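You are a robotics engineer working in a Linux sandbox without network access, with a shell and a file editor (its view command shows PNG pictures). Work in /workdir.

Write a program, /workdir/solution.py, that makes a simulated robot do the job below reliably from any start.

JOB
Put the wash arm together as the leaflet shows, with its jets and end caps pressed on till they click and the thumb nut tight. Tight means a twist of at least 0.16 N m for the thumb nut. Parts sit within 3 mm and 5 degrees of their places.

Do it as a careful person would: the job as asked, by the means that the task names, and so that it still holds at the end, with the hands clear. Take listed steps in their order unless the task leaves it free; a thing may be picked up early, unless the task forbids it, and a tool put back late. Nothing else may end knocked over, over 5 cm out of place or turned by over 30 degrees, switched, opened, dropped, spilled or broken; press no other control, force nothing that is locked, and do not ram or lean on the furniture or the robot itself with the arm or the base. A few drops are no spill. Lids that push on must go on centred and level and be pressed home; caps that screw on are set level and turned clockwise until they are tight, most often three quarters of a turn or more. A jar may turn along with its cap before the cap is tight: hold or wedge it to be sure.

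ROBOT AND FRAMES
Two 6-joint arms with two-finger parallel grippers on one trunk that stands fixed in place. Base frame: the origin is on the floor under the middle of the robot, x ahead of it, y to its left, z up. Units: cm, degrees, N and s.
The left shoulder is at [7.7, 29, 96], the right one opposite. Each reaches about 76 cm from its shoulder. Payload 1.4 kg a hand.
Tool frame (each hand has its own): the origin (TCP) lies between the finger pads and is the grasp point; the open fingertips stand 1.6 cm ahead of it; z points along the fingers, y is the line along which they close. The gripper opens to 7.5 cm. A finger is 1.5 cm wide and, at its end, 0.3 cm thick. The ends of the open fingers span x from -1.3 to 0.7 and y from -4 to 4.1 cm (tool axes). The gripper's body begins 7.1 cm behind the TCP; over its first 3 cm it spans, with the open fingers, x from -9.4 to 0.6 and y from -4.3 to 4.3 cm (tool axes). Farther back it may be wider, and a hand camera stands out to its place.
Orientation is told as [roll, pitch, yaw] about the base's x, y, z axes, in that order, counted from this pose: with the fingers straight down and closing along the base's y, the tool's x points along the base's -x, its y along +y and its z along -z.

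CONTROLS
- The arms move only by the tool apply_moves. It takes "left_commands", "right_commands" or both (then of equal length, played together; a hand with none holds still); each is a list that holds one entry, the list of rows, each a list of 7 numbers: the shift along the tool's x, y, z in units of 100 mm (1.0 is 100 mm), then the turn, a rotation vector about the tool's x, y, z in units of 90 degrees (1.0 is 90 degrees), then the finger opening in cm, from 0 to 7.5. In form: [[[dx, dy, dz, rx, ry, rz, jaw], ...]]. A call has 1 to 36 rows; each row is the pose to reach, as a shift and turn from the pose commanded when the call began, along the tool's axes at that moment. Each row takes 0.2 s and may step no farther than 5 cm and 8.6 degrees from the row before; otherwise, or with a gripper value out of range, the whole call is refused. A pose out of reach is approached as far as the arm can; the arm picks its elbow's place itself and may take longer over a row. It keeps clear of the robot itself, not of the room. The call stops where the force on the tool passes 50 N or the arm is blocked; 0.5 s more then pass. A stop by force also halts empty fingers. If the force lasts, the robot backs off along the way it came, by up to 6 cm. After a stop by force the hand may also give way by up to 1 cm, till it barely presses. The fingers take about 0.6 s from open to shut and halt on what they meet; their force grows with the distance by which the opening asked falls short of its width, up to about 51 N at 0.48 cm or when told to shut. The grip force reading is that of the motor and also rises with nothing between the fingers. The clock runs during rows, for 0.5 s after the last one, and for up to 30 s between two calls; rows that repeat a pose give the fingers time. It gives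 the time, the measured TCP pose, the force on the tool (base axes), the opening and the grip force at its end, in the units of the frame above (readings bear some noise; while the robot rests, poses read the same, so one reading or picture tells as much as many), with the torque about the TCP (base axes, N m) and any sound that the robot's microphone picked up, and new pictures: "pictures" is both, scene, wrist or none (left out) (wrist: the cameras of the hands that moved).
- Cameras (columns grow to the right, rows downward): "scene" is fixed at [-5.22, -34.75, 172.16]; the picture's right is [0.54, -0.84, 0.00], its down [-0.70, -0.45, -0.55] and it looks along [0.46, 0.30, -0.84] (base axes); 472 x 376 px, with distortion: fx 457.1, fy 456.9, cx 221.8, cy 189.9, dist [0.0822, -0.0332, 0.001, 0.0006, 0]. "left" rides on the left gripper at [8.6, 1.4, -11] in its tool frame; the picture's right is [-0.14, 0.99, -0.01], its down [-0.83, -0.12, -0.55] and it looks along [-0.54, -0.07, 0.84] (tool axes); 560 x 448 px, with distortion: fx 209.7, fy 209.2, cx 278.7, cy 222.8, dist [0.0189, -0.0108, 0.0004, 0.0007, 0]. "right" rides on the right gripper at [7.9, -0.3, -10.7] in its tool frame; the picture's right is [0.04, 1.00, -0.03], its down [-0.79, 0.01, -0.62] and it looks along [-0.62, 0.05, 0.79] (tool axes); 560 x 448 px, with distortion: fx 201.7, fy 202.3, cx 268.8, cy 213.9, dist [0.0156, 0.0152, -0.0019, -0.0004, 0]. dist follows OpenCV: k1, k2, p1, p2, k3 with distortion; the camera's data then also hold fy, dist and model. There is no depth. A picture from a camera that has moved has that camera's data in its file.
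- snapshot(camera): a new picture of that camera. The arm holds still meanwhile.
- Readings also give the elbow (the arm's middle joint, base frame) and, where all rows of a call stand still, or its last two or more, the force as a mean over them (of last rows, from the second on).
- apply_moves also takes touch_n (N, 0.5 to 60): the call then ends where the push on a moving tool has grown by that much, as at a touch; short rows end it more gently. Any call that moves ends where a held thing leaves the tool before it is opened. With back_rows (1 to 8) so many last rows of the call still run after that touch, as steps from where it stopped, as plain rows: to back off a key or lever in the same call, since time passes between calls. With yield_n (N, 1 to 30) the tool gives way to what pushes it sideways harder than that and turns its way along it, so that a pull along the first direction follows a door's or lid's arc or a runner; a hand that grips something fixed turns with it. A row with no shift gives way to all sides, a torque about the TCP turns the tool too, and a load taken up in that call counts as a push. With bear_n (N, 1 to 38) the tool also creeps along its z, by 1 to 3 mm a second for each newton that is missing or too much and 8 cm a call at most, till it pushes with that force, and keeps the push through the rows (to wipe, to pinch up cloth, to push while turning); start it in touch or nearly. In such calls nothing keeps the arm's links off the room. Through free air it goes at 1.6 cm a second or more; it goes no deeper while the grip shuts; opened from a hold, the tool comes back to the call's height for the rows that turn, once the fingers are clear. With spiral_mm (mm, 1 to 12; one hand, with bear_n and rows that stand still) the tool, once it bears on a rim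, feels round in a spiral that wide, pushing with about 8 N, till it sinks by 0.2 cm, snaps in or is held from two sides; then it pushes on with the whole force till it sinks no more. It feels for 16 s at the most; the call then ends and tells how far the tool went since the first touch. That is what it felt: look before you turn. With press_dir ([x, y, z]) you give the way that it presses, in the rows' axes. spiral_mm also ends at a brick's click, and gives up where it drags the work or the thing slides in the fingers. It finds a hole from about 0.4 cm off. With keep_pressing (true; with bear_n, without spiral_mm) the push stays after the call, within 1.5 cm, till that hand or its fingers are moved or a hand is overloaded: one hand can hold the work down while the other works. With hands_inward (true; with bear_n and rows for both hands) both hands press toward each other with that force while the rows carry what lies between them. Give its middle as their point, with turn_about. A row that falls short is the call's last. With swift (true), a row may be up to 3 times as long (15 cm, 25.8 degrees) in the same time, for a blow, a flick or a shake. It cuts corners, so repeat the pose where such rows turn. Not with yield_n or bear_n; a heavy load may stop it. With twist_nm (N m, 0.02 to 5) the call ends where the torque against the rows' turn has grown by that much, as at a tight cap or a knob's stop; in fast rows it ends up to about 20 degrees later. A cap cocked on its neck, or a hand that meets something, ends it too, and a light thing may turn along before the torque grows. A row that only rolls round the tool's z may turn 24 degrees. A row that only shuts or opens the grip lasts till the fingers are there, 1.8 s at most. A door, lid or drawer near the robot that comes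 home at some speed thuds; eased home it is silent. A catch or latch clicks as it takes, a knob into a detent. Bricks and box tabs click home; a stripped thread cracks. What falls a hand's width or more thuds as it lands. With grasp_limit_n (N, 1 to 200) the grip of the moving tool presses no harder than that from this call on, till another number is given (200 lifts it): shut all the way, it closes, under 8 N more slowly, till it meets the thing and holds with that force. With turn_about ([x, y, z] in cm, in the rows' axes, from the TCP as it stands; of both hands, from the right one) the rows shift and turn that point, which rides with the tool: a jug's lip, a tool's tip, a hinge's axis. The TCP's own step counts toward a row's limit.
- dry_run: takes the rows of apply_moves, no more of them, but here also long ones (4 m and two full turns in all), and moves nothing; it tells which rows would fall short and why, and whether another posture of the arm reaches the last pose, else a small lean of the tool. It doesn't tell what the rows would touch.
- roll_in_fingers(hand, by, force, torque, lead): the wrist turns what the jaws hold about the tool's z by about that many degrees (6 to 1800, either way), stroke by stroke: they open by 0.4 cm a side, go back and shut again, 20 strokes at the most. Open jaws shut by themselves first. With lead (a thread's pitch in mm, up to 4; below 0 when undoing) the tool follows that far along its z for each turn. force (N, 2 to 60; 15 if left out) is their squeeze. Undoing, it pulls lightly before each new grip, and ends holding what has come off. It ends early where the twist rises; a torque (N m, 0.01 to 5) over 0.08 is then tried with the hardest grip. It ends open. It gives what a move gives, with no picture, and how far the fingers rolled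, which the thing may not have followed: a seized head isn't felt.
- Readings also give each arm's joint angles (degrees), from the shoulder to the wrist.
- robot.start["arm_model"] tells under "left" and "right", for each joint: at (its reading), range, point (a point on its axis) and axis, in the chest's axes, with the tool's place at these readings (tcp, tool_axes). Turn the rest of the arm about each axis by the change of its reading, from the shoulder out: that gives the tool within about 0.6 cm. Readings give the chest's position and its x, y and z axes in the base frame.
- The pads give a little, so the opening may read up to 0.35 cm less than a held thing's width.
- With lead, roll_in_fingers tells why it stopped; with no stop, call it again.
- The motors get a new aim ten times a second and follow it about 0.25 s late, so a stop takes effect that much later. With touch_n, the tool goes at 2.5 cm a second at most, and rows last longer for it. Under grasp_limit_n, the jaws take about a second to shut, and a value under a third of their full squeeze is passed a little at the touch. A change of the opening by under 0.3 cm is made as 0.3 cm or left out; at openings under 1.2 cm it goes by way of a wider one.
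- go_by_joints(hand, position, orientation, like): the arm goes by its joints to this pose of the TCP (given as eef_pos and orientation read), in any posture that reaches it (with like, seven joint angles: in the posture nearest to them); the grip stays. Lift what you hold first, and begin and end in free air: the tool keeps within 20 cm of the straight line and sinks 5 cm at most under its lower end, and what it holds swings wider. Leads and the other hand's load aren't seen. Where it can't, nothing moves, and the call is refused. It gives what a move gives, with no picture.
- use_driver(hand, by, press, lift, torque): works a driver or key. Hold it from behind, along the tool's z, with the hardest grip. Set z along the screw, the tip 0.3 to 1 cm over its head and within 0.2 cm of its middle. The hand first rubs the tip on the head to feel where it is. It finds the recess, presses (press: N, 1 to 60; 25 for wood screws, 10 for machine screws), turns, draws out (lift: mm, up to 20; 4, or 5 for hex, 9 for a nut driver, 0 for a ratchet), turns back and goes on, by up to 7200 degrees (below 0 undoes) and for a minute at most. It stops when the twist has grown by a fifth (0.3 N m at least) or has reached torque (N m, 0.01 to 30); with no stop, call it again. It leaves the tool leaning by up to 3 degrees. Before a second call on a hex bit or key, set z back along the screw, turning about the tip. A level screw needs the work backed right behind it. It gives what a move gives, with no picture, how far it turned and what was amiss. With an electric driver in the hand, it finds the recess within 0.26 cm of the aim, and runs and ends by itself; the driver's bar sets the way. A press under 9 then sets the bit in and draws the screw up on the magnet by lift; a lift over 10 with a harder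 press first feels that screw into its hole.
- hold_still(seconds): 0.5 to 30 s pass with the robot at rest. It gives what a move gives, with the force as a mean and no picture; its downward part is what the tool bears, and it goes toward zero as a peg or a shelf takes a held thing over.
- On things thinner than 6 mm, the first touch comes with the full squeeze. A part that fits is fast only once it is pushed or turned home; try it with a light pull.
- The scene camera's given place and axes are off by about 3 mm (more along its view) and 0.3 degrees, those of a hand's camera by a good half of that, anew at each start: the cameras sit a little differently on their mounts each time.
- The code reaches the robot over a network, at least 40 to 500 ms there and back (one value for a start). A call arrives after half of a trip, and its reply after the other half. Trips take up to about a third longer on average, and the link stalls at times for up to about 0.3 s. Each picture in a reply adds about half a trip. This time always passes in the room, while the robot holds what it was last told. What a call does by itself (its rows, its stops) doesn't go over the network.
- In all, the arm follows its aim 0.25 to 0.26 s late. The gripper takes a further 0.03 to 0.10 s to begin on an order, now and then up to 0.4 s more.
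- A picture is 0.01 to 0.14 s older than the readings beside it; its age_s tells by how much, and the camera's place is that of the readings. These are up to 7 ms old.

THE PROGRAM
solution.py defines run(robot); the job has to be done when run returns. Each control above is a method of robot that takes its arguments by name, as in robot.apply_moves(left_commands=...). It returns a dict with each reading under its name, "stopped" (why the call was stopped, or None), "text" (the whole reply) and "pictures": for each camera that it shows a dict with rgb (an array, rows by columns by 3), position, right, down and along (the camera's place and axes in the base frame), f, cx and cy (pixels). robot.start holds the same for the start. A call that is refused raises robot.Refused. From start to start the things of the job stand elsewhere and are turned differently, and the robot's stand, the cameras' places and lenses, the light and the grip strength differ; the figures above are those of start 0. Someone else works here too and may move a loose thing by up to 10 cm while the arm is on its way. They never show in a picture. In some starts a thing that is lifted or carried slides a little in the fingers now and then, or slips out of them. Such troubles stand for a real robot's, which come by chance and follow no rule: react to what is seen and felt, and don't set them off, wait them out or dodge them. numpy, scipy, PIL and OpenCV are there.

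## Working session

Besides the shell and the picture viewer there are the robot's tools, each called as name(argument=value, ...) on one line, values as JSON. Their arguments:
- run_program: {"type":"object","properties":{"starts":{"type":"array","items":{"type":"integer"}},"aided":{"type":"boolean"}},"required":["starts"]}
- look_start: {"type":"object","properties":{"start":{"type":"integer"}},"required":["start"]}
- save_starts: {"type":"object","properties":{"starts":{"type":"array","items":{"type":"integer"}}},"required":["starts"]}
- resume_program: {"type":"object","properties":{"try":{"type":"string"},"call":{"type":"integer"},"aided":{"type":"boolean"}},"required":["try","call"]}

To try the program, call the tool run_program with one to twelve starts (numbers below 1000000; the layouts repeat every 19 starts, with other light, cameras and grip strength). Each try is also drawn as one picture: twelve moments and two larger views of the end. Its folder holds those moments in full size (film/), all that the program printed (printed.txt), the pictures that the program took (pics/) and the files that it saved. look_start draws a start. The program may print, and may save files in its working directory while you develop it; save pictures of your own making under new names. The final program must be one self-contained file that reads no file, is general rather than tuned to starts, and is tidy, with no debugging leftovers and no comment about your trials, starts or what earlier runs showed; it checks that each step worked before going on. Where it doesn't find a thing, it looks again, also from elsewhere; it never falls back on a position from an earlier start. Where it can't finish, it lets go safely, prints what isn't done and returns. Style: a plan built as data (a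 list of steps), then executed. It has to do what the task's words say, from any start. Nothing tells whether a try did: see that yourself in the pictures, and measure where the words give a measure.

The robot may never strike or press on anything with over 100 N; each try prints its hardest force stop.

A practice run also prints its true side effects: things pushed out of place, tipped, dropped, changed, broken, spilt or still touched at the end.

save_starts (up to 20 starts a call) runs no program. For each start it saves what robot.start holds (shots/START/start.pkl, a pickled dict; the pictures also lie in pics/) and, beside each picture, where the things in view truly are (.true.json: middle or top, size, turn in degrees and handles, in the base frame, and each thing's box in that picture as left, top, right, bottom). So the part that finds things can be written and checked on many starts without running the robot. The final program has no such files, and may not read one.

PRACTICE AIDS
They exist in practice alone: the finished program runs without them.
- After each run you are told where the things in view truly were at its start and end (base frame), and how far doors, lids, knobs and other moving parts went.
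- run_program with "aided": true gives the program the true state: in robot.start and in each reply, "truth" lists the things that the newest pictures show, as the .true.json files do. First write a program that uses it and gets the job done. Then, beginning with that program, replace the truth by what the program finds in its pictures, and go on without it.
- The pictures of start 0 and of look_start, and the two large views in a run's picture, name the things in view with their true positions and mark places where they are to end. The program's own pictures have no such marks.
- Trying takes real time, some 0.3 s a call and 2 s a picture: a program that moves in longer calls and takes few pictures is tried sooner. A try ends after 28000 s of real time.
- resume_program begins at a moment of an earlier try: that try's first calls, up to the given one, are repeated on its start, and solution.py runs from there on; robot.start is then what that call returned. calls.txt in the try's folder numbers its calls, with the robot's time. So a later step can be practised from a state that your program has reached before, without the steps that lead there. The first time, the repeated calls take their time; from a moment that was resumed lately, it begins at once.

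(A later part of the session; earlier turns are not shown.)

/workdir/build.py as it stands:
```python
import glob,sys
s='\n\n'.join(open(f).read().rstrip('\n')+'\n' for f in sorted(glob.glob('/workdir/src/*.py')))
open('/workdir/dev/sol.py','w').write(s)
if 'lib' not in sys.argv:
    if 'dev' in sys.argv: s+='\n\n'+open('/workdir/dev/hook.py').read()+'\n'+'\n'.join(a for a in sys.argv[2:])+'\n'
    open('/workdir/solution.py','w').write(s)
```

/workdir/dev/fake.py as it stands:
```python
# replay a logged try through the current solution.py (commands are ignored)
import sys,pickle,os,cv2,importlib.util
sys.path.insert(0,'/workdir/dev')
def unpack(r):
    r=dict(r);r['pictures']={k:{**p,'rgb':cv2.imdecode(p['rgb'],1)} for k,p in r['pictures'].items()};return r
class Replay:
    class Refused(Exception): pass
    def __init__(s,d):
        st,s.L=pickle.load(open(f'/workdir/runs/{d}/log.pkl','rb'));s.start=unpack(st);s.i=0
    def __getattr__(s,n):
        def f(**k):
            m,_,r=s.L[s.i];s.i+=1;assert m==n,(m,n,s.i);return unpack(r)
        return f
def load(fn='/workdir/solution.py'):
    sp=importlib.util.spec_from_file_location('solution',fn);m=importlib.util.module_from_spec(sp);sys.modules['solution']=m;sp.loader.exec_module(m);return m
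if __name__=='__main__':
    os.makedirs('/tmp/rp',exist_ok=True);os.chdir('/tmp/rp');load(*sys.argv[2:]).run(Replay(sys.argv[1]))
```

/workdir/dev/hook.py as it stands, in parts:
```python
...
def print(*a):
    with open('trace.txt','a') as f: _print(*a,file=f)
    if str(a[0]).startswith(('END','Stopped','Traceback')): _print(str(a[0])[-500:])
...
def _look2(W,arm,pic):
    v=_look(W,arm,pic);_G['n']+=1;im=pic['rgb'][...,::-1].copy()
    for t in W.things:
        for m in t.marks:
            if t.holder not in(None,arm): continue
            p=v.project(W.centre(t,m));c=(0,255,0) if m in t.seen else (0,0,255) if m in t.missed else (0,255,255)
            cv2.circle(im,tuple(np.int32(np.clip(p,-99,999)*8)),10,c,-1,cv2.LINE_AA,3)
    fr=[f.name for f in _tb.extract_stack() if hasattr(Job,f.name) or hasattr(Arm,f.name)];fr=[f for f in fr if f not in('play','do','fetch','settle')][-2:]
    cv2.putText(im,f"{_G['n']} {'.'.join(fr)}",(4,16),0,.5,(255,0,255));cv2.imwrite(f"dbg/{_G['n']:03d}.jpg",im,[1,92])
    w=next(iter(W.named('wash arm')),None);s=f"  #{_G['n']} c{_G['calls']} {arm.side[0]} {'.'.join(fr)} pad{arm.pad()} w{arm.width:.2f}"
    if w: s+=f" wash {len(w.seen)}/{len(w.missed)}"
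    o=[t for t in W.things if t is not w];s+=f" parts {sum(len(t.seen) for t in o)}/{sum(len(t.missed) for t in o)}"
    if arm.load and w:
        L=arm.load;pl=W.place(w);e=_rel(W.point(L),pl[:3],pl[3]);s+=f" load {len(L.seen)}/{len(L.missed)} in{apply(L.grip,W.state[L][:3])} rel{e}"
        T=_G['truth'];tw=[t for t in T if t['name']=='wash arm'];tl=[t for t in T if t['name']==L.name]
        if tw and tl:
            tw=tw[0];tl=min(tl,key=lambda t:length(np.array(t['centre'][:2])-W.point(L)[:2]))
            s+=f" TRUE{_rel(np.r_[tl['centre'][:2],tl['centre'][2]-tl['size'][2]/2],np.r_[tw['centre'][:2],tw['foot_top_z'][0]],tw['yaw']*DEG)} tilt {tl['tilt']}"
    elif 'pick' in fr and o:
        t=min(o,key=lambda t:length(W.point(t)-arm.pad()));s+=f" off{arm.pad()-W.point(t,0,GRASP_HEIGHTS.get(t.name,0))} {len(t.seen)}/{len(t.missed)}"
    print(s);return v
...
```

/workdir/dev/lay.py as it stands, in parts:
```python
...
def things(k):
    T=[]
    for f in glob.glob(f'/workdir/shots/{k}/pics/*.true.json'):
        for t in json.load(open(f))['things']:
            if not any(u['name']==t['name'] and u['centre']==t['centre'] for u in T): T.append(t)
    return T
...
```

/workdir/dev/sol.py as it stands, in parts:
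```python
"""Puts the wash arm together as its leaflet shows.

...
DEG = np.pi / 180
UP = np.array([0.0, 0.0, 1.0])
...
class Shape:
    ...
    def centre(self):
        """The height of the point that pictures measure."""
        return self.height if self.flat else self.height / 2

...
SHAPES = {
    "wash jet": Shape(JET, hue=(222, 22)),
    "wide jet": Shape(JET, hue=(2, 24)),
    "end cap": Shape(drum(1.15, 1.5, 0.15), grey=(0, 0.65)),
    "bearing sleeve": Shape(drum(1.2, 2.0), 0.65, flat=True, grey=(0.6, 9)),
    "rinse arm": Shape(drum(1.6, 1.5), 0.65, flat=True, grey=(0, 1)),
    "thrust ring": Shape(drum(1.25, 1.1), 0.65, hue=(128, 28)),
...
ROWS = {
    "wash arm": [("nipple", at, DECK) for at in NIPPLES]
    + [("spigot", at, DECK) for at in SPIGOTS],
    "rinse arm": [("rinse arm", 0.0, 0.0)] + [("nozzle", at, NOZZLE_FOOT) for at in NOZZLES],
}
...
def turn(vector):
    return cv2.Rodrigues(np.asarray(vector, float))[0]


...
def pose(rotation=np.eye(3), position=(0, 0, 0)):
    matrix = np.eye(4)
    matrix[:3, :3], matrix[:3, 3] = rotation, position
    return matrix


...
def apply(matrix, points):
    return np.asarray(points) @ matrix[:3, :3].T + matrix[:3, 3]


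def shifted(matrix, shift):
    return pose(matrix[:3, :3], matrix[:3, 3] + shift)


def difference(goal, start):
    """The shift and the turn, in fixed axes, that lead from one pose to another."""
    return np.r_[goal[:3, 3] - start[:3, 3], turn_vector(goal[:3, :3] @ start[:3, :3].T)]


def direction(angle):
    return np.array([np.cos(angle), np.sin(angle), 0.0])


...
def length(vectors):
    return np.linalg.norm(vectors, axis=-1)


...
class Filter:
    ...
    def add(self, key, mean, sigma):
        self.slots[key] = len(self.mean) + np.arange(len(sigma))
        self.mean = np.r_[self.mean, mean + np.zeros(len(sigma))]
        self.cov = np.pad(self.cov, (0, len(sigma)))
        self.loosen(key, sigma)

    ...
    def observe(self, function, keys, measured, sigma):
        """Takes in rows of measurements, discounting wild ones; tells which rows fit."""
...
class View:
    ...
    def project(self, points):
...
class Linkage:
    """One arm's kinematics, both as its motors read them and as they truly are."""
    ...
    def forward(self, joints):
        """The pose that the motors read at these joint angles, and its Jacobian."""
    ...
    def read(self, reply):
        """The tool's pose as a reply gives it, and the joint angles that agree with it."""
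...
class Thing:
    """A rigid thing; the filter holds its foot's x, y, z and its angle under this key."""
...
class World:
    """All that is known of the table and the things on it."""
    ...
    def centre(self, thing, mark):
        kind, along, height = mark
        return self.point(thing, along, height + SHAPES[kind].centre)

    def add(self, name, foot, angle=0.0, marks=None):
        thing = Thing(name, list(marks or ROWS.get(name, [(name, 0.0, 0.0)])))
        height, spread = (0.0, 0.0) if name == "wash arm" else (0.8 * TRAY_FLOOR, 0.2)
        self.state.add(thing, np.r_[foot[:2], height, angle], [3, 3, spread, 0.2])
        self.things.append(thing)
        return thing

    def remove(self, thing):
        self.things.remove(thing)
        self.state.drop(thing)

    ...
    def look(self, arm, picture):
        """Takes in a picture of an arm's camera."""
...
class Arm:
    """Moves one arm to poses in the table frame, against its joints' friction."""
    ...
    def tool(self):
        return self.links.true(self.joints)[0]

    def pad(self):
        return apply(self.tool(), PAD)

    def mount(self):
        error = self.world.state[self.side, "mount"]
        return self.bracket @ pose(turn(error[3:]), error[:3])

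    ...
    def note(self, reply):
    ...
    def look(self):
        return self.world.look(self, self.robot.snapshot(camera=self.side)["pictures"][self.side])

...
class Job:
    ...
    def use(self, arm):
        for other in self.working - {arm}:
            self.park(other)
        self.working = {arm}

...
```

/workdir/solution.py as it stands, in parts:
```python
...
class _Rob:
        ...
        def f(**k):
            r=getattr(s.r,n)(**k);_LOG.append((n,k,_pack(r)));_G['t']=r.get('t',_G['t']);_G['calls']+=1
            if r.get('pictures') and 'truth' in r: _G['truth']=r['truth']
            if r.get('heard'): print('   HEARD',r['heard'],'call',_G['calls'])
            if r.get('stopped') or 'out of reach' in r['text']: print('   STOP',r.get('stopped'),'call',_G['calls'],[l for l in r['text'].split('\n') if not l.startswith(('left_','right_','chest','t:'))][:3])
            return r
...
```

View /workdir/v/a.png

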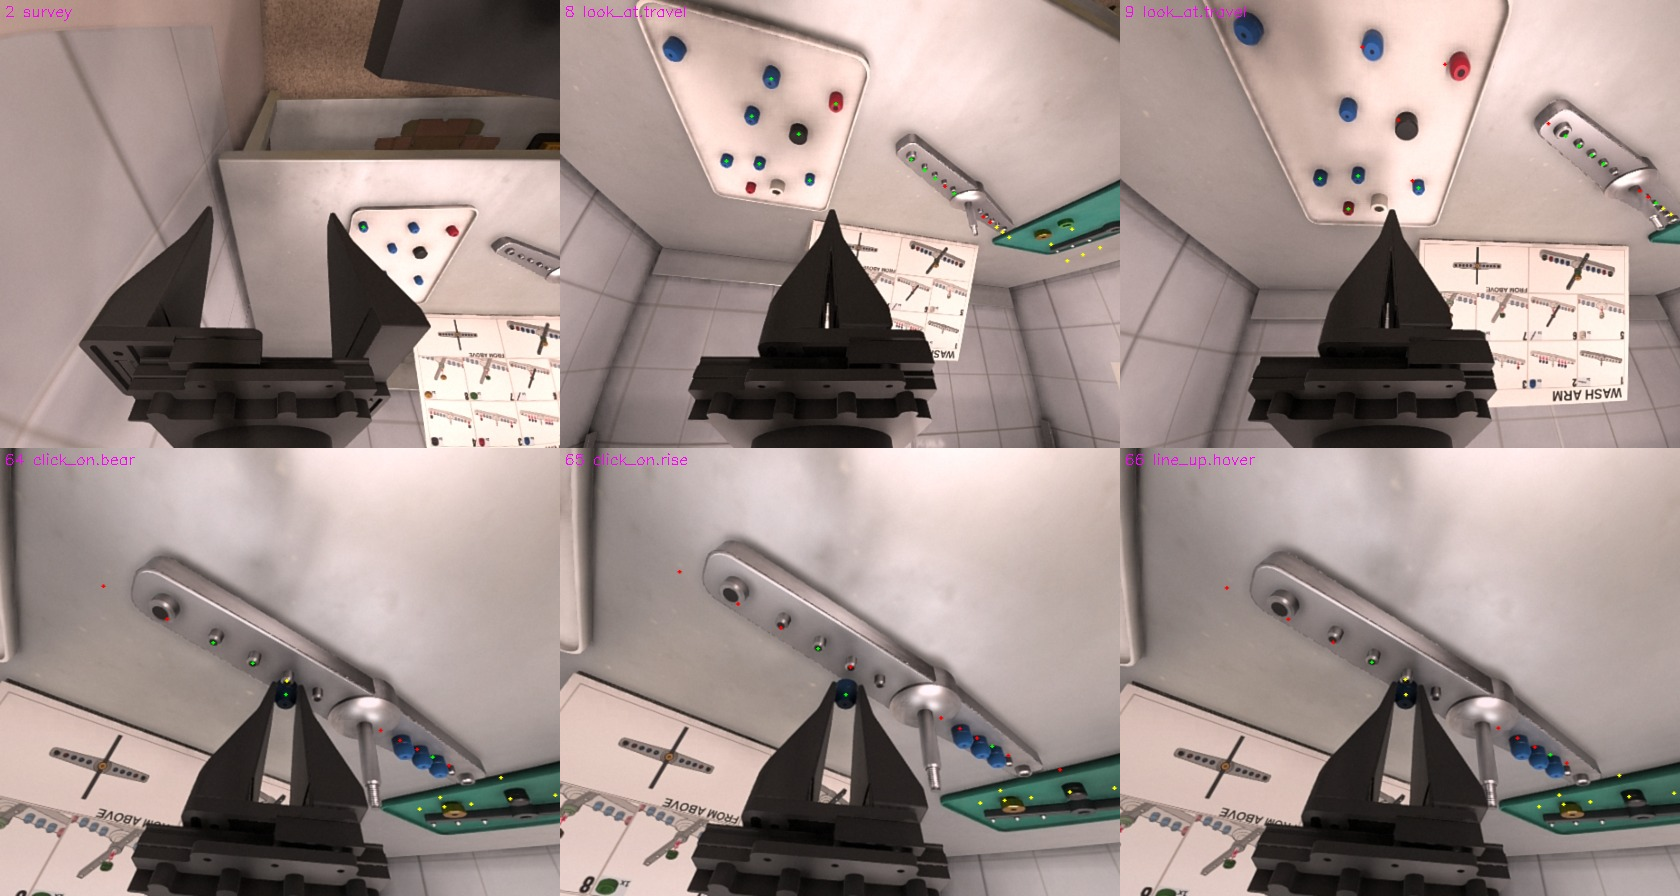

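```bash
cd /workdir && python3 build.py lib && cd dev && cat > e1.py <<'E'
# truth-anchored measurement extraction -> /workdir/data/anch_RUN.pkl
from fake import *
from sol import *
import types,glob
np.set_printoptions(suppress=True,linewidth=200,precision=2)
def replies(d):
    st,L=pickle.load(open(f'/workdir/runs/{d}/log.pkl','rb'))
    if isinstance(L[0],dict): return st,(l['r'] for l in L)
    return unpack(st),(unpack(l[2]) for l in L)
def anchor(d):
    st,RR=replies(d);Linkage.FIELD=np.array([.35]*3+[.3*DEG]*3)
    W=World(st);robot=types.SimpleNamespace(start=st);arms={s:Arm(robot,s,W) for s in('left','right')};out=[];known={};RR=list(RR)
    w=[t for r in RR for t in r.get('truth',[]) if t['name']=='wash arm'][0];S=w['size'][0]/35;z0=w['foot_top_z'][0]
    W.state.observe(lambda:W.state['table'],['table'],z0,.03);W.state.observe(lambda:W.state['scale'],['scale'],S,.001)
    W.find_bars=W.find_parts=lambda *a:None;W.settle_levels=lambda:None
    last={}
    ob=W.state.observe
    def spy(f,keys,m,s):
        fit=ob(f,keys,m,s)
        if 'scale' in keys: last.update(px=np.array(m),sig=np.array(s),fit=fit)
        return fit
    W.state.observe=spy;pr=W.predictor
    def spy2(a,v,marks): last['marks']=marks;return pr(a,v,marks)
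    W.predictor=spy2
    for n,r in enumerate(RR+[st]):
      for s,A in arms.items():
        prev=A.joints
        if s+'_width' in r and np.abs(A.links.read(r)[1]-prev).max()>1e-3:
            try: A.note({**r,'stopped':None,'text':''})
            except Trouble: pass
            A.step=A.joints-prev
        if s+'_width' in r: A.width=r[s+'_width']
        if s not in r['pictures'] or 'truth' not in r: continue
        for t in W.things[:]: W.remove(t)
        T=r['truth'];on=[t for t in T if t['name'] in SHAPES and abs(t['foot_top_z'][0]-z0-1.8*S)<.15]
        for t in T:
            if t['name'] not in SHAPES and t['name'] not in ROWS or t['tilt']>1: continue
            z=t['foot_top_z'][0]-z0;lv=min((0,.4,1.8*S),key=lambda l:abs(l-z))
            if abs(lv-z)>.15 or (length(A.pad()[:2]-t['centre'][:2])<1.5 and A.reply[s+'_gripper_force']>20 and A.width>1): continue
            a=(t['yaw']-90*(t['name']=='rinse arm'))*DEG;th=Thing(t['name'],list(ROWS.get(t['name'],[(t['name'],0.,0.)])));th.trust=8;th.key=(t['name'],*t['centre'],t['yaw'])
            W.state.add(th,np.r_[t['centre'][:2],lv,a],[.04,.04,.01,.3*DEG]);W.things.append(th);th.p0=W.state[th].copy()
            if th.name=='wash arm': th.marks=[m for m in th.marks if all(length(W.centre(th,m)[:2]-o['centre'][:2])>1 for o in on)]
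        last.clear();v=W.look(A,r['pictures'][s])
        if 'px' not in last: continue
        M=[(t.key,t.p0,m,p,sg[0]) for (t,m),p,sg,f in zip(last['marks'],last['px'],last['sig'],last['fit']) if f]
        v.colour=v.shade=v.free=None
        out.append(dict(n=n,s=s,start=r is st,q=A.joints,step=getattr(A,'step',np.zeros(6)),F=A.reply[s+'_force'],tool=shifted(A.tool(),UP*(W.state['table'][0]-z0)),mount=A.mount(),bracket=A.bracket,view=v,M=M,missed=sum(len(t.missed) for t in W.things),field=W.state[s,'field'].copy()))
    P={s:{k[1]:W.state[k].copy() for k in A.links.keys[:-1]} for s,A in arms.items()}
    st={k:v for k,v in st.items() if k!='pictures'}
    pickle.dump((st,z0,S,P,out),open(f'/workdir/data/anch_{d}.pkl','wb'))
    print(d,len(out),'seen',sum(len(o['M']) for o in out),'missed',sum(o['missed'] for o in out),'bad',[o['n'] for o in out if o['missed']>len(o['M'])],'start',[(len(o['M']),o['missed'],(o['field']/Linkage.FIELD*.33).round(1).tolist()) for o in out if o['start']],flush=True)
if __name__=='__main__':
    for d in sys.argv[1:]: anchor(d)
E
mkdir -p ../data; export OMP_NUM_THREADS=1 OPENBLAS_NUM_THREADS=1; (cd ../runs; ls -d 010_* 011_* 015_start{2,3,8,11,17}) | xargs -P2 -n3 python3 e1.py
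```

```text
010_start1003 19 seen 200 missed 18 bad [] start [(7, 1, [0.1, -0.0, 0.1, -0.0, -0.1, 0.1]), (13, 0, [0.1, -0.1, -0.0, 0.1, 0.0, -0.0])]
010_start1000 19 seen 216 missed 9 bad [] start [(16, 1, [0.1, 0.0, -0.1, 0.2, -0.1, 0.0]), (2, 0, [0.1, 0.1, 0.1, 0.1, -0.1, -0.0])]
010_start1004 20 seen 223 missed 7 bad [] start [(6, 3, [0.0, 0.0, 0.2, -0.2, -0.1, 0.0]), (13, 0, [0.1, -0.1, 0.1, -0.0, -0.0, 0.0])]
010_start1001 20 seen 223 missed 9 bad [] start [(8, 0, [0.0, -0.0, 0.1, -0.0, -0.0, -0.0]), (12, 0, [0.0, 0.0, 0.0, 0.1, 0.0, 0.0])]
010_start1005 18 seen 205 missed 8 bad [] start [(23, 0, [0.1, 0.1, -0.0, 0.1, -0.1, -0.0]), (13, 1, [0.0, 0.0, -0.0, -0.1, -0.1, -0.0])]
010_start1002 20 seen 210 missed 5 bad [] start [(9, 3, [0.0, -0.0, 0.1, -0.1, -0.0, -0.0]), (8, 0, [0.0, -0.1, 0.0, -0.1, -0.0, -0.0])]
010_start1009 20 seen 210 missed 7 bad [] start [(12, 0, [0.1, -0.0, -0.1, 0.1, -0.1, -0.0]), (11, 0, [0.0, -0.1, 0.0, 0.2, 0.0, -0.0])]
010_start1012 19 seen 214 missed 5 bad [] start [(15, 0, [0.1, 0.1, -0.1, 0.1, -0.1, -0.0]), (2, 0, [0.0, 0.1, 0.0, 0.0, -0.0, 0.0])]
010_start1010 20 seen 238 missed 8 bad [] start [(15, 1, [0.1, 0.0, -0.1, 0.1, -0.1, 0.1]), (5, 2, [0.1, -0.0, -0.0, -0.1, -0.0, 0.1])]
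010_start1013 19 seen 220 missed 2 bad [] start [(10, 0, [0.1, 0.1, 0.0, -0.1, -0.1, -0.0]), (9, 0, [0.0, 0.1, -0.0, -0.0, 0.0, -0.0])]
010_start1011 20 seen 217 missed 8 bad [] start [(13, 0, [0.0, 0.1, -0.1, 0.1, -0.0, 0.0]), (8, 0, [0.0, 0.0, -0.0, -0.0, 0.0, -0.0])]
010_start1015 19 seen 230 missed 5 bad [] start [(14, 0, [0.1, 0.0, -0.2, 0.1, -0.2, 0.0]), (4, 0, [0.1, 0.1, 0.1, 0.0, -0.0, -0.0])]
015_start2 78 seen 654 missed 42 bad [74] start [(12, 0, [0.1, -0.0, -0.0, 0.1, -0.3, -0.1]), (11, 0, [0.1, -0.0, 0.0, 0.1, -0.1, 0.0])]
011_start7 89 seen 775 missed 82 bad [58, 65, 81, 85, 87, 92] start [(12, 0, [0.3, -0.1, -0.1, -0.1, -0.1, 0.0]), (16, 0, [0.1, -0.0, -0.0, -0.0, -0.1, -0.0])]
015_start3 45 seen 367 missed 14 bad [] start [(20, 0, [0.1, 0.0, -0.0, -0.1, -0.1, 0.1]), (8, 0, [0.0, 0.0, 0.1, 0.1, -0.0, -0.0])]
015_start11 47 seen 510 missed 30 bad [] start [(8, 3, [0.0, 0.1, 0.1, -0.2, -0.2, -0.1]), (5, 0, [-0.1, 0.0, -0.1, 0.0, 0.0, 0.0])]
015_start8 40 seen 348 missed 84 bad [35, 39, 41, 44, 45, 46, 49, 55] start [(15, 0, [0.0, 0.0, -0.2, 0.0, -0.2, 0.0]), (8, 0, [0.2, -0.1, -0.0, -0.2, -0.0, 0.1])]
015_start17 91 seen 761 missed 105 bad [92] start [(21, 0, [0.2, 0.1, -0.1, 0.0, -0.1, -0.0]), (15, 0, [0.1, 0.0, 0.1, 0.2, -0.1, 0.0])]
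```

```bash
cd /workdir/dev && cat > e2.py <<'E'
# linear-Gaussian batch with ARD over error-model features
import sys,pickle,glob
from sol import *
import scipy.linalg as sl
np.set_printoptions(suppress=True,linewidth=200,precision=2)
def frames(L,q):
    c=np.eye(4);F=[pose(np.eye(3),L.pivots[0])]
    for k,(a,p,t) in enumerate(zip(L.axes,L.pivots,q-L.zero)):
        R=turn(a*t);c=c@pose(R,p-R@p);F.append(c.copy())
    return F
def feats(L,o,P):
    q=o['q'];T,J=L.forward(q+P['offsets']);T0,J0=L.forward(q);f={}
    F=frames(L,q);Z=frames(L,np.array([0,0,np.pi/2,0,np.pi/2,0]));piv=[L.pivots[0]]+[apply(F[k+1],L.pivots[k+1]) for k in range(5)]+[T0[:3,3]]
    qm=np.array([0.4*np.sign(L.base[1]),.6,1.4,.6,1.57,0])
    for j in range(6):
        f[f'off{j}']=J[:,j]*DEG;f[f'gain{j}']=J[:,j]*(q-qm)[j]*DEG;f[f'curv{j}']=J[:,j]*(q-qm)[j]**2*DEG
        f[f'dir{j}']=J[:,j]*np.clip(o['step'][j]/(2*DEG),-1,1)*DEG
    for j in(1,2,3,4):
        for nm,p in(('e',piv[2]),('w',piv[3]),('t',apply(T0,[-2,0,-13]))):
            if (j,nm) in((1,'e'),(1,'w'),(1,'t'),(2,'w'),(2,'t'),(3,'t'),(4,'t')): f[f'sag{j}{nm}']=J[:,j]*np.cross(J0[3:,j],p-piv[j])[2]/40*DEG
    for k in range(7):
        R=F[k][:3,:3]@Z[k][:3,:3].T
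        for a in range(3):
            f[f'T{k}{"xyz"[a]}']=np.r_[R[:,a],0,0,0]
            f[f'R{k}{"xyz"[a]}']=np.r_[np.cross(R[:,a],T0[:3,3]-piv[k]),R[:,a]]*DEG
    return f,T,J
def build(fn):
    st,z0,S,P,O=pickle.load(open(fn,'rb'));W=World(st);LL={s:Linkage(s,st,W.state) for s in P};cols={};rows=[];y=[]
    O=[o for o in O if len(o['M'])>=2 and o['missed']<=len(o['M']) and o['F'][2]<4];K=[]
    for o in O:
        if all(length(o['q']-k['q'])>.06 or k['s']!=o['s'] for k in K): K.append(o)
    for i,o in enumerate(K):
        s=o['s'];L=LL[s];v=o['view'];f,T,J=feats(L,o,P[s]);tool=shifted(o['tool'],UP*z0)
        def px(d=np.zeros(6),m=np.zeros(6),l=np.zeros(4),sc=0):
            v.pose=pose(turn(d[3:])@tool[:3,:3],tool[:3,3]+d[:3])@o['bracket']@pose(turn(m[3:]),m[:3])
            return (v.project([p0[:3]+l[:3]+UP*z0+(S+sc)*(direction(p0[3]+l[3])*mk[1]+UP*(mk[2]+SHAPES[mk[0]].centre)) for _,p0,mk,_,_ in o['M']])/sg).ravel()
        sg=np.array([m[4] for m in o['M']])[:,None]*.7;p=px();D=lambda k,n:np.array([(px(**{k:e*1e-5})-p)/1e-5 for e in np.eye(n)]).T
        H,G,Lm=D('d',6),D('m',6),D('l',4);r=(np.array([m[3] for m in o['M']])/sg).ravel()-p+H@(difference(tool,T)+J@P[s]['offsets'])
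        c={(k,s):H@x for k,x in f.items()}
        for a in range(6):
            c['mT' if a<3 else 'mR',s,a]=G[:,a]*(1 if a<3 else DEG);c[f'w{a}',i]=H@J[:,a]*DEG;c['wT' if a<3 else 'wR',i,a]=H[:,a]*(1 if a<3 else DEG)
            if o['start']: c[f'start{a}',i]=H@J[:,a]*DEG
        c['scale',]=(px(sc=1e-5)-p)/1e-3;c['table',]=H[:,2]
        for key in {m[0] for m in o['M']}:
            mk=np.repeat([m[0]==key for m in o['M']],2)
            for a in range(4): c[['lxy','lxy','lz','la'][a],key,a]=Lm[:,a]*mk*(1 if a<3 else DEG)
        rows.append(c);y.append(r)
        for k in c: cols.setdefault(k,len(cols))
    A=np.zeros((sum(map(len,y)),len(cols)));n=0
    for c,r in zip(rows,y):
        for k,x in c.items(): A[n:n+len(r),cols[k]]=x
        n+=len(r)
    return A,np.concatenate(y),list(cols)
def ard(B,use,it=40):
    names=sorted({k[0] for b in B for k in b[2] if use(k[0])});v={n:3. if n[:3]=='off' else .1 for n in names};Wt=[np.ones(len(b[1])) for b in B]
    for t in range(it):
        num={n:1e-9 for n in names};den={n:1e-6 for n in names};ll=0;X=[];rs=[]
        for (A,y,c),w in zip(B,Wt):
            I=[i for i,k in enumerate(c) if k[0] in v];sd=np.array([v[c[i][0]] for i in I]);a=A[:,I]*sd*w[:,None];yw=y*w
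            ch=sl.cho_factor(a.T@a+np.eye(len(I)));C=sl.cho_solve(ch,np.eye(len(I)));x=C@(a.T@yw);r=(yw-a@x)/w
            ll+=-.5*(5*np.log(1+r**2/4).sum()+x@x)-np.log(np.diag(ch[0])).sum();w[:]=np.sqrt(1.25/(1+r**2/4));rs.append(r)
            for i,xi,ci,s in zip(I,x,np.diag(C),sd): num[c[i][0]]+=(xi*s)**2;den[c[i][0]]+=1-ci
            X.append({c[i]:xi*s for i,xi,s in zip(I,x,sd)})
        v={n:max(np.sqrt(num[n]/den[n]),1e-3) if den[n]>1e-3 else 1e-4 for n in names};v['table']=.03
    mean=lambda n:np.mean([x for d in X for k,x in d.items() if k[0]==n])
    print('LL %.0f medres %.2f'%(ll,np.median(abs(np.concatenate(rs)))),' '.join(f'{n}={v[n]:.2f}'+(f'({mean(n):+.2f})' if abs(mean(n))>.4*v[n] else '') for n in names if v[n]>.008 and den[n]>.5),flush=True);return X
BASE=lambda n:n[0] in'wml' or n[:3] in('off','sca','tab')
if __name__=='__main__':
    B=[build(f) for f in sorted(glob.glob('/workdir/data/anch_*'))];pickle.dump(B,open('/workdir/data/B.pkl','wb'));print([b[0].shape for b in B])
    ard(B,BASE,12);ard(B,lambda n:BASE(n) or n in('sag1t','sag2t','T0x','T0y','T0z','R0x','R0y'),12);ard(B,lambda n:True)
E
time python3 e2.py
```

```text
[(432, 460), (446, 472), (420, 472), (400, 460), (446, 472), (408, 436), (408, 464), (476, 472), (434, 472), (428, 460), (440, 460), (460, 460), (1020, 924), (774, 668), (920, 928), (902, 760), (420, 472), (542, 500)]
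LL -8762 medres 0.23 la=0.37 lxy=0.03 lz=0.03 mR=0.46 mT=0.48 off0=0.75 off1=1.16(+0.58) off2=1.32 off3=2.71 off4=1.14 off5=1.47 scale=0.08 w0=0.13 w1=0.03 w2=0.04 w3=0.02 w4=0.33 w5=0.02 wR=0.03 wT=0.21
LL -7197 medres 0.23 R0x=0.31(+0.19) R0y=0.99(-0.86) T0x=1.02 T0y=0.22 T0z=0.32(-0.14) la=0.34 lxy=0.03 lz=0.02 mR=0.33 mT=0.20 off0=0.41 off1=0.58 off2=0.56 off3=2.60 off4=1.20 off5=1.47 sag1t=0.77(-0.65) sag2t=0.09 scale=0.11 w0=0.12 w1=0.02 w2=0.04 w3=0.06 w4=0.04 wR=0.01 wT=0.03
LL -6905 medres 0.24 R0x=0.33(+0.20) R0y=0.94(-0.81) R1z=0.07 R2x=0.09 R2z=0.14 R3z=0.18 R6x=0.21 R6z=0.34 T0x=1.03 T0y=0.22 T0z=0.21 T1z=0.21 T2x=0.25 T2z=0.12 T3x=0.17 T6y=0.12 T6z=0.16 curv1=0.60 curv2=0.21 curv3=0.21 dir0=0.14(-0.13) dir1=0.02 dir3=0.01 dir4=0.03 gain2=0.03 gain3=0.17 la=0.35 lxy=0.03 lz=0.03 mT=0.08 off0=0.45(+0.22) off1=0.24 off2=0.20 off3=2.54 off4=1.18 off5=1.46 sag1t=0.42(-0.20) sag1w=0.66(-0.47) sag3t=1.00 sag4t=0.80 scale=0.10 start3=0.11(-0.04) start4=0.08 w0=0.09 w1=0.04 w2=0.01 w3=0.02 w4=0.04
real	0m37.499s
user	1m12.202s
sys	0m0.493s
```

```bash
cd /workdir/dev && cat > e3.py <<'E'
from e2 import *
B=pickle.load(open('/workdir/data/B.pkl','rb'))
N=['off0','off3','off4','off5','T0x','T0y','T0z','R0x','R0y','sag1w','sag3t','dir0']
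X=ard(B,lambda n:BASE(n) or n in N+['sag4t','curv1'],25)
M=np.array([[[x[n,s] for n in N] for s in('left','right')] for x in X]);print(N)
for f,m in zip(sorted(glob.glob('/workdir/data/anch_*')),M): print(f[-8:-4],' '.join('%5.2f'%a for a in m[0]),'|',' '.join('%5.2f'%a for a in m[1]))
print('LRcorr',np.array([np.corrcoef(M[:,0,k],M[:,1,k])[0,1] for k in range(len(N))]));print('mean',M.mean(0));print('sd',M.std(0));print(np.corrcoef(M.reshape(-1,len(N)).T).round(1))
E
python3 e3.py
```

```text
LL -7029 medres 0.23 R0x=0.31(+0.18) R0y=0.96(-0.83) T0x=1.02 T0y=0.24 T0z=0.24 curv1=0.66 dir0=0.15(-0.14) la=0.35 lxy=0.03 lz=0.03 mR=0.27 mT=0.17 off0=0.42(+0.17) off1=0.60 off2=0.44 off3=2.52 off4=1.22 off5=1.46 sag1w=0.75(-0.60) sag3t=2.32(-1.53) scale=0.13 w0=0.09 w1=0.03 w2=0.03 w3=0.04 w4=0.06 wT=0.02
['off0', 'off3', 'off4', 'off5', 'T0x', 'T0y', 'T0z', 'R0x', 'R0y', 'sag1w', 'sag3t', 'dir0']
1000  0.86 -2.00  2.43  0.46 -0.73 -0.11  0.01 -0.25 -1.26 -0.52 -1.30 -0.11 |  0.22  5.87 -1.21  0.80  2.19 -0.64  0.04  0.76 -0.80 -2.59  0.92 -0.30
1001 -0.46  1.39 -1.27  0.44  0.47  0.08 -0.22  0.34 -0.52 -0.43 -1.32 -0.18 |  0.34 -1.27  0.18 -1.48 -0.37 -0.04 -0.03  0.33 -0.58 -0.61 -1.73 -0.10
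1002  0.43  1.69  1.19  1.69  0.88  0.03 -0.05  0.01 -0.87 -0.56 -1.80 -0.19 |  0.54 -0.30  1.89  0.93 -0.13  0.20  0.25  0.26 -0.46 -0.32 -1.01 -0.15
1003  0.02 -2.91 -0.65  0.12 -1.20  0.04  0.19  0.25 -0.61 -0.62 -1.80 -0.14 |  0.53  0.96  1.49  2.86  0.51  0.03 -0.17  0.28 -1.11 -0.65 -1.59 -0.17
1004  0.07  2.33 -1.08  1.24  0.96  0.25 -0.20  0.26 -0.81 -0.43 -0.59 -0.10 |  0.71  0.95  2.06  2.51  0.38 -0.12 -0.04  0.22 -0.06 -0.55 -0.91 -0.16
1005 -0.08  3.63 -0.13  1.50  1.64  0.22 -0.23  0.07 -0.74 -0.42 -2.53 -0.11 | -0.53  1.09 -1.75 -2.53  0.74 -0.08 -0.16  0.16 -0.41 -0.50  0.42 -0.18
1009  0.06 -0.87 -0.26 -0.77 -0.34  0.04 -0.03  0.13 -0.73 -0.40 -1.38 -0.13 |  0.21  1.03  0.91  0.08  0.49  0.04  0.06 -0.00 -0.73 -0.65 -1.22 -0.12
1010  0.63 -0.30  2.38 -1.55 -0.05 -0.31  0.01 -0.06 -0.44 -0.28 -1.54 -0.16 |  0.10 -1.52 -0.32  0.30 -0.43 -0.31 -0.17  0.54 -0.72 -0.67 -0.76 -0.14
1011  0.34  0.99  1.18  0.09  0.50 -0.16 -0.09  0.11 -0.79 -0.46 -1.55 -0.16 |  0.34  0.37  0.29  0.62  0.24 -0.29 -0.26  0.62 -1.00 -0.76 -0.50 -0.17
1012 -0.07  3.15 -0.27 -0.15  1.61 -0.05 -0.33  0.13 -1.16 -0.46 -1.66 -0.16 |  0.86  0.36  2.37 -0.09  0.15  0.16  0.02  0.11 -0.35 -0.97 -2.31 -0.14
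1013  0.28 -0.84  0.36  3.64 -0.24  0.23 -0.01 -0.02 -0.76 -0.37 -0.70 -0.17 |  0.06 -5.05 -0.59  2.35 -1.64 -0.55  0.11  0.52 -0.75 -0.27 -1.34 -0.11
1015  0.24 -1.60  0.32 -1.29 -0.69 -0.10  0.08  0.38 -0.81 -0.53 -2.14 -0.19 |  0.09 -1.04 -0.18  0.85 -0.46 -0.04 -0.03  0.38 -1.27 -1.03 -2.31 -0.18
art7  0.50  6.11 -0.52 -0.95  2.41  0.54 -0.15 -0.11 -0.53 -0.35 -4.15 -0.08 |  0.03  3.33 -0.43  0.69  1.36 -0.20 -0.33 -0.11 -1.51 -0.51 -2.92 -0.04
rt11 -0.04 -1.64 -0.45  1.71 -0.82  0.23  0.16  0.08  0.01 -0.38 -1.15 -0.11 | -0.00 -5.53  0.50 -0.37 -2.12  0.14 -0.03  0.43 -0.67 -0.65 -0.38 -0.14
rt17 -0.09  3.69 -0.32  1.44  1.54  0.21 -0.33  0.03 -1.03 -0.48 -4.10 -0.13 | -0.80  1.51 -1.92 -2.61  0.65  0.07 -0.20 -0.06 -0.73 -0.77 -3.62 -0.16
art2 -0.14 -0.99 -0.38 -0.92 -0.40  0.04 -0.06  0.14 -0.98 -0.50 -0.73 -0.12 |  0.20  1.24  0.95  0.21  0.54  0.11 -0.21 -0.04 -0.83 -0.27 -1.31 -0.04
art3  0.75 -0.35  2.55 -1.53 -0.26 -0.29 -0.08 -0.11 -0.85 -0.58 -1.36 -0.08 | -0.02 -1.33 -0.43  0.27 -0.39 -0.18 -0.13  0.22 -0.90 -0.42 -1.42 -0.10
art8  0.02 -2.02  0.12 -1.03 -0.96 -0.04  0.07 -0.02 -1.90 -1.01 -0.86 -0.05 | -0.06 -0.70  0.07  0.55 -0.62 -0.16 -0.34  0.56 -2.25 -0.67 -2.52 -0.10
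LRcorr [ 0.03  0.29 -0.3   0.01  0.35  0.15  0.03 -0.21  0.42  0.07  0.48  0.19]
mean [[ 0.18  0.52  0.29  0.23  0.24  0.05 -0.07  0.08 -0.82 -0.49 -1.7  -0.13]
 [ 0.16 -0.    0.22  0.33  0.06 -0.1  -0.09  0.29 -0.84 -0.71 -1.36 -0.14]]
sd [[0.34 2.41 1.15 1.38 1.03 0.21 0.15 0.16 0.38 0.15 0.98 0.04]
 [0.39 2.55 1.2  1.44 0.97 0.23 0.15 0.25 0.47 0.5  1.1  0.06]]
[[ 1.  -0.   0.9  0.2 -0.  -0.1  0.3 -0.2  0.1 -0.   0.1  0. ]
 [-0.   1.  -0.2  0.   1.   0.2 -0.5 -0.2  0.  -0.3 -0.3 -0.2]
 [ 0.9 -0.2  1.   0.2 -0.2 -0.   0.3 -0.3  0.1  0.2  0.   0.1]
 [ 0.2  0.   0.2  1.   0.   0.   0.   0.2  0.   0.   0.1 -0.1]
 [-0.   1.  -0.2  0.   1.   0.2 -0.5 -0.2  0.  -0.2 -0.3 -0.2]
 [-0.1  0.2 -0.   0.   0.2  1.  -0.  -0.5  0.2  0.4 -0.4  0.3]
 [ 0.3 -0.5  0.3  0.  -0.5 -0.   1.   0.   0.4 -0.1  0.3 -0.2]
 [-0.2 -0.2 -0.3  0.2 -0.2 -0.5  0.   1.  -0.  -0.5  0.4 -0.5]
 [ 0.1  0.   0.1  0.   0.   0.2  0.4 -0.   1.   0.2  0.2 -0.3]
 [-0.  -0.3  0.2  0.  -0.2  0.4 -0.1 -0.5  0.2  1.  -0.3  0.5]
 [ 0.1 -0.3  0.   0.1 -0.3 -0.4  0.3  0.4  0.2 -0.3  1.  -0.4]
 [ 0.  -0.2  0.1 -0.1 -0.2  0.3 -0.2 -0.5 -0.3  0.5 -0.4  1. ]]
```

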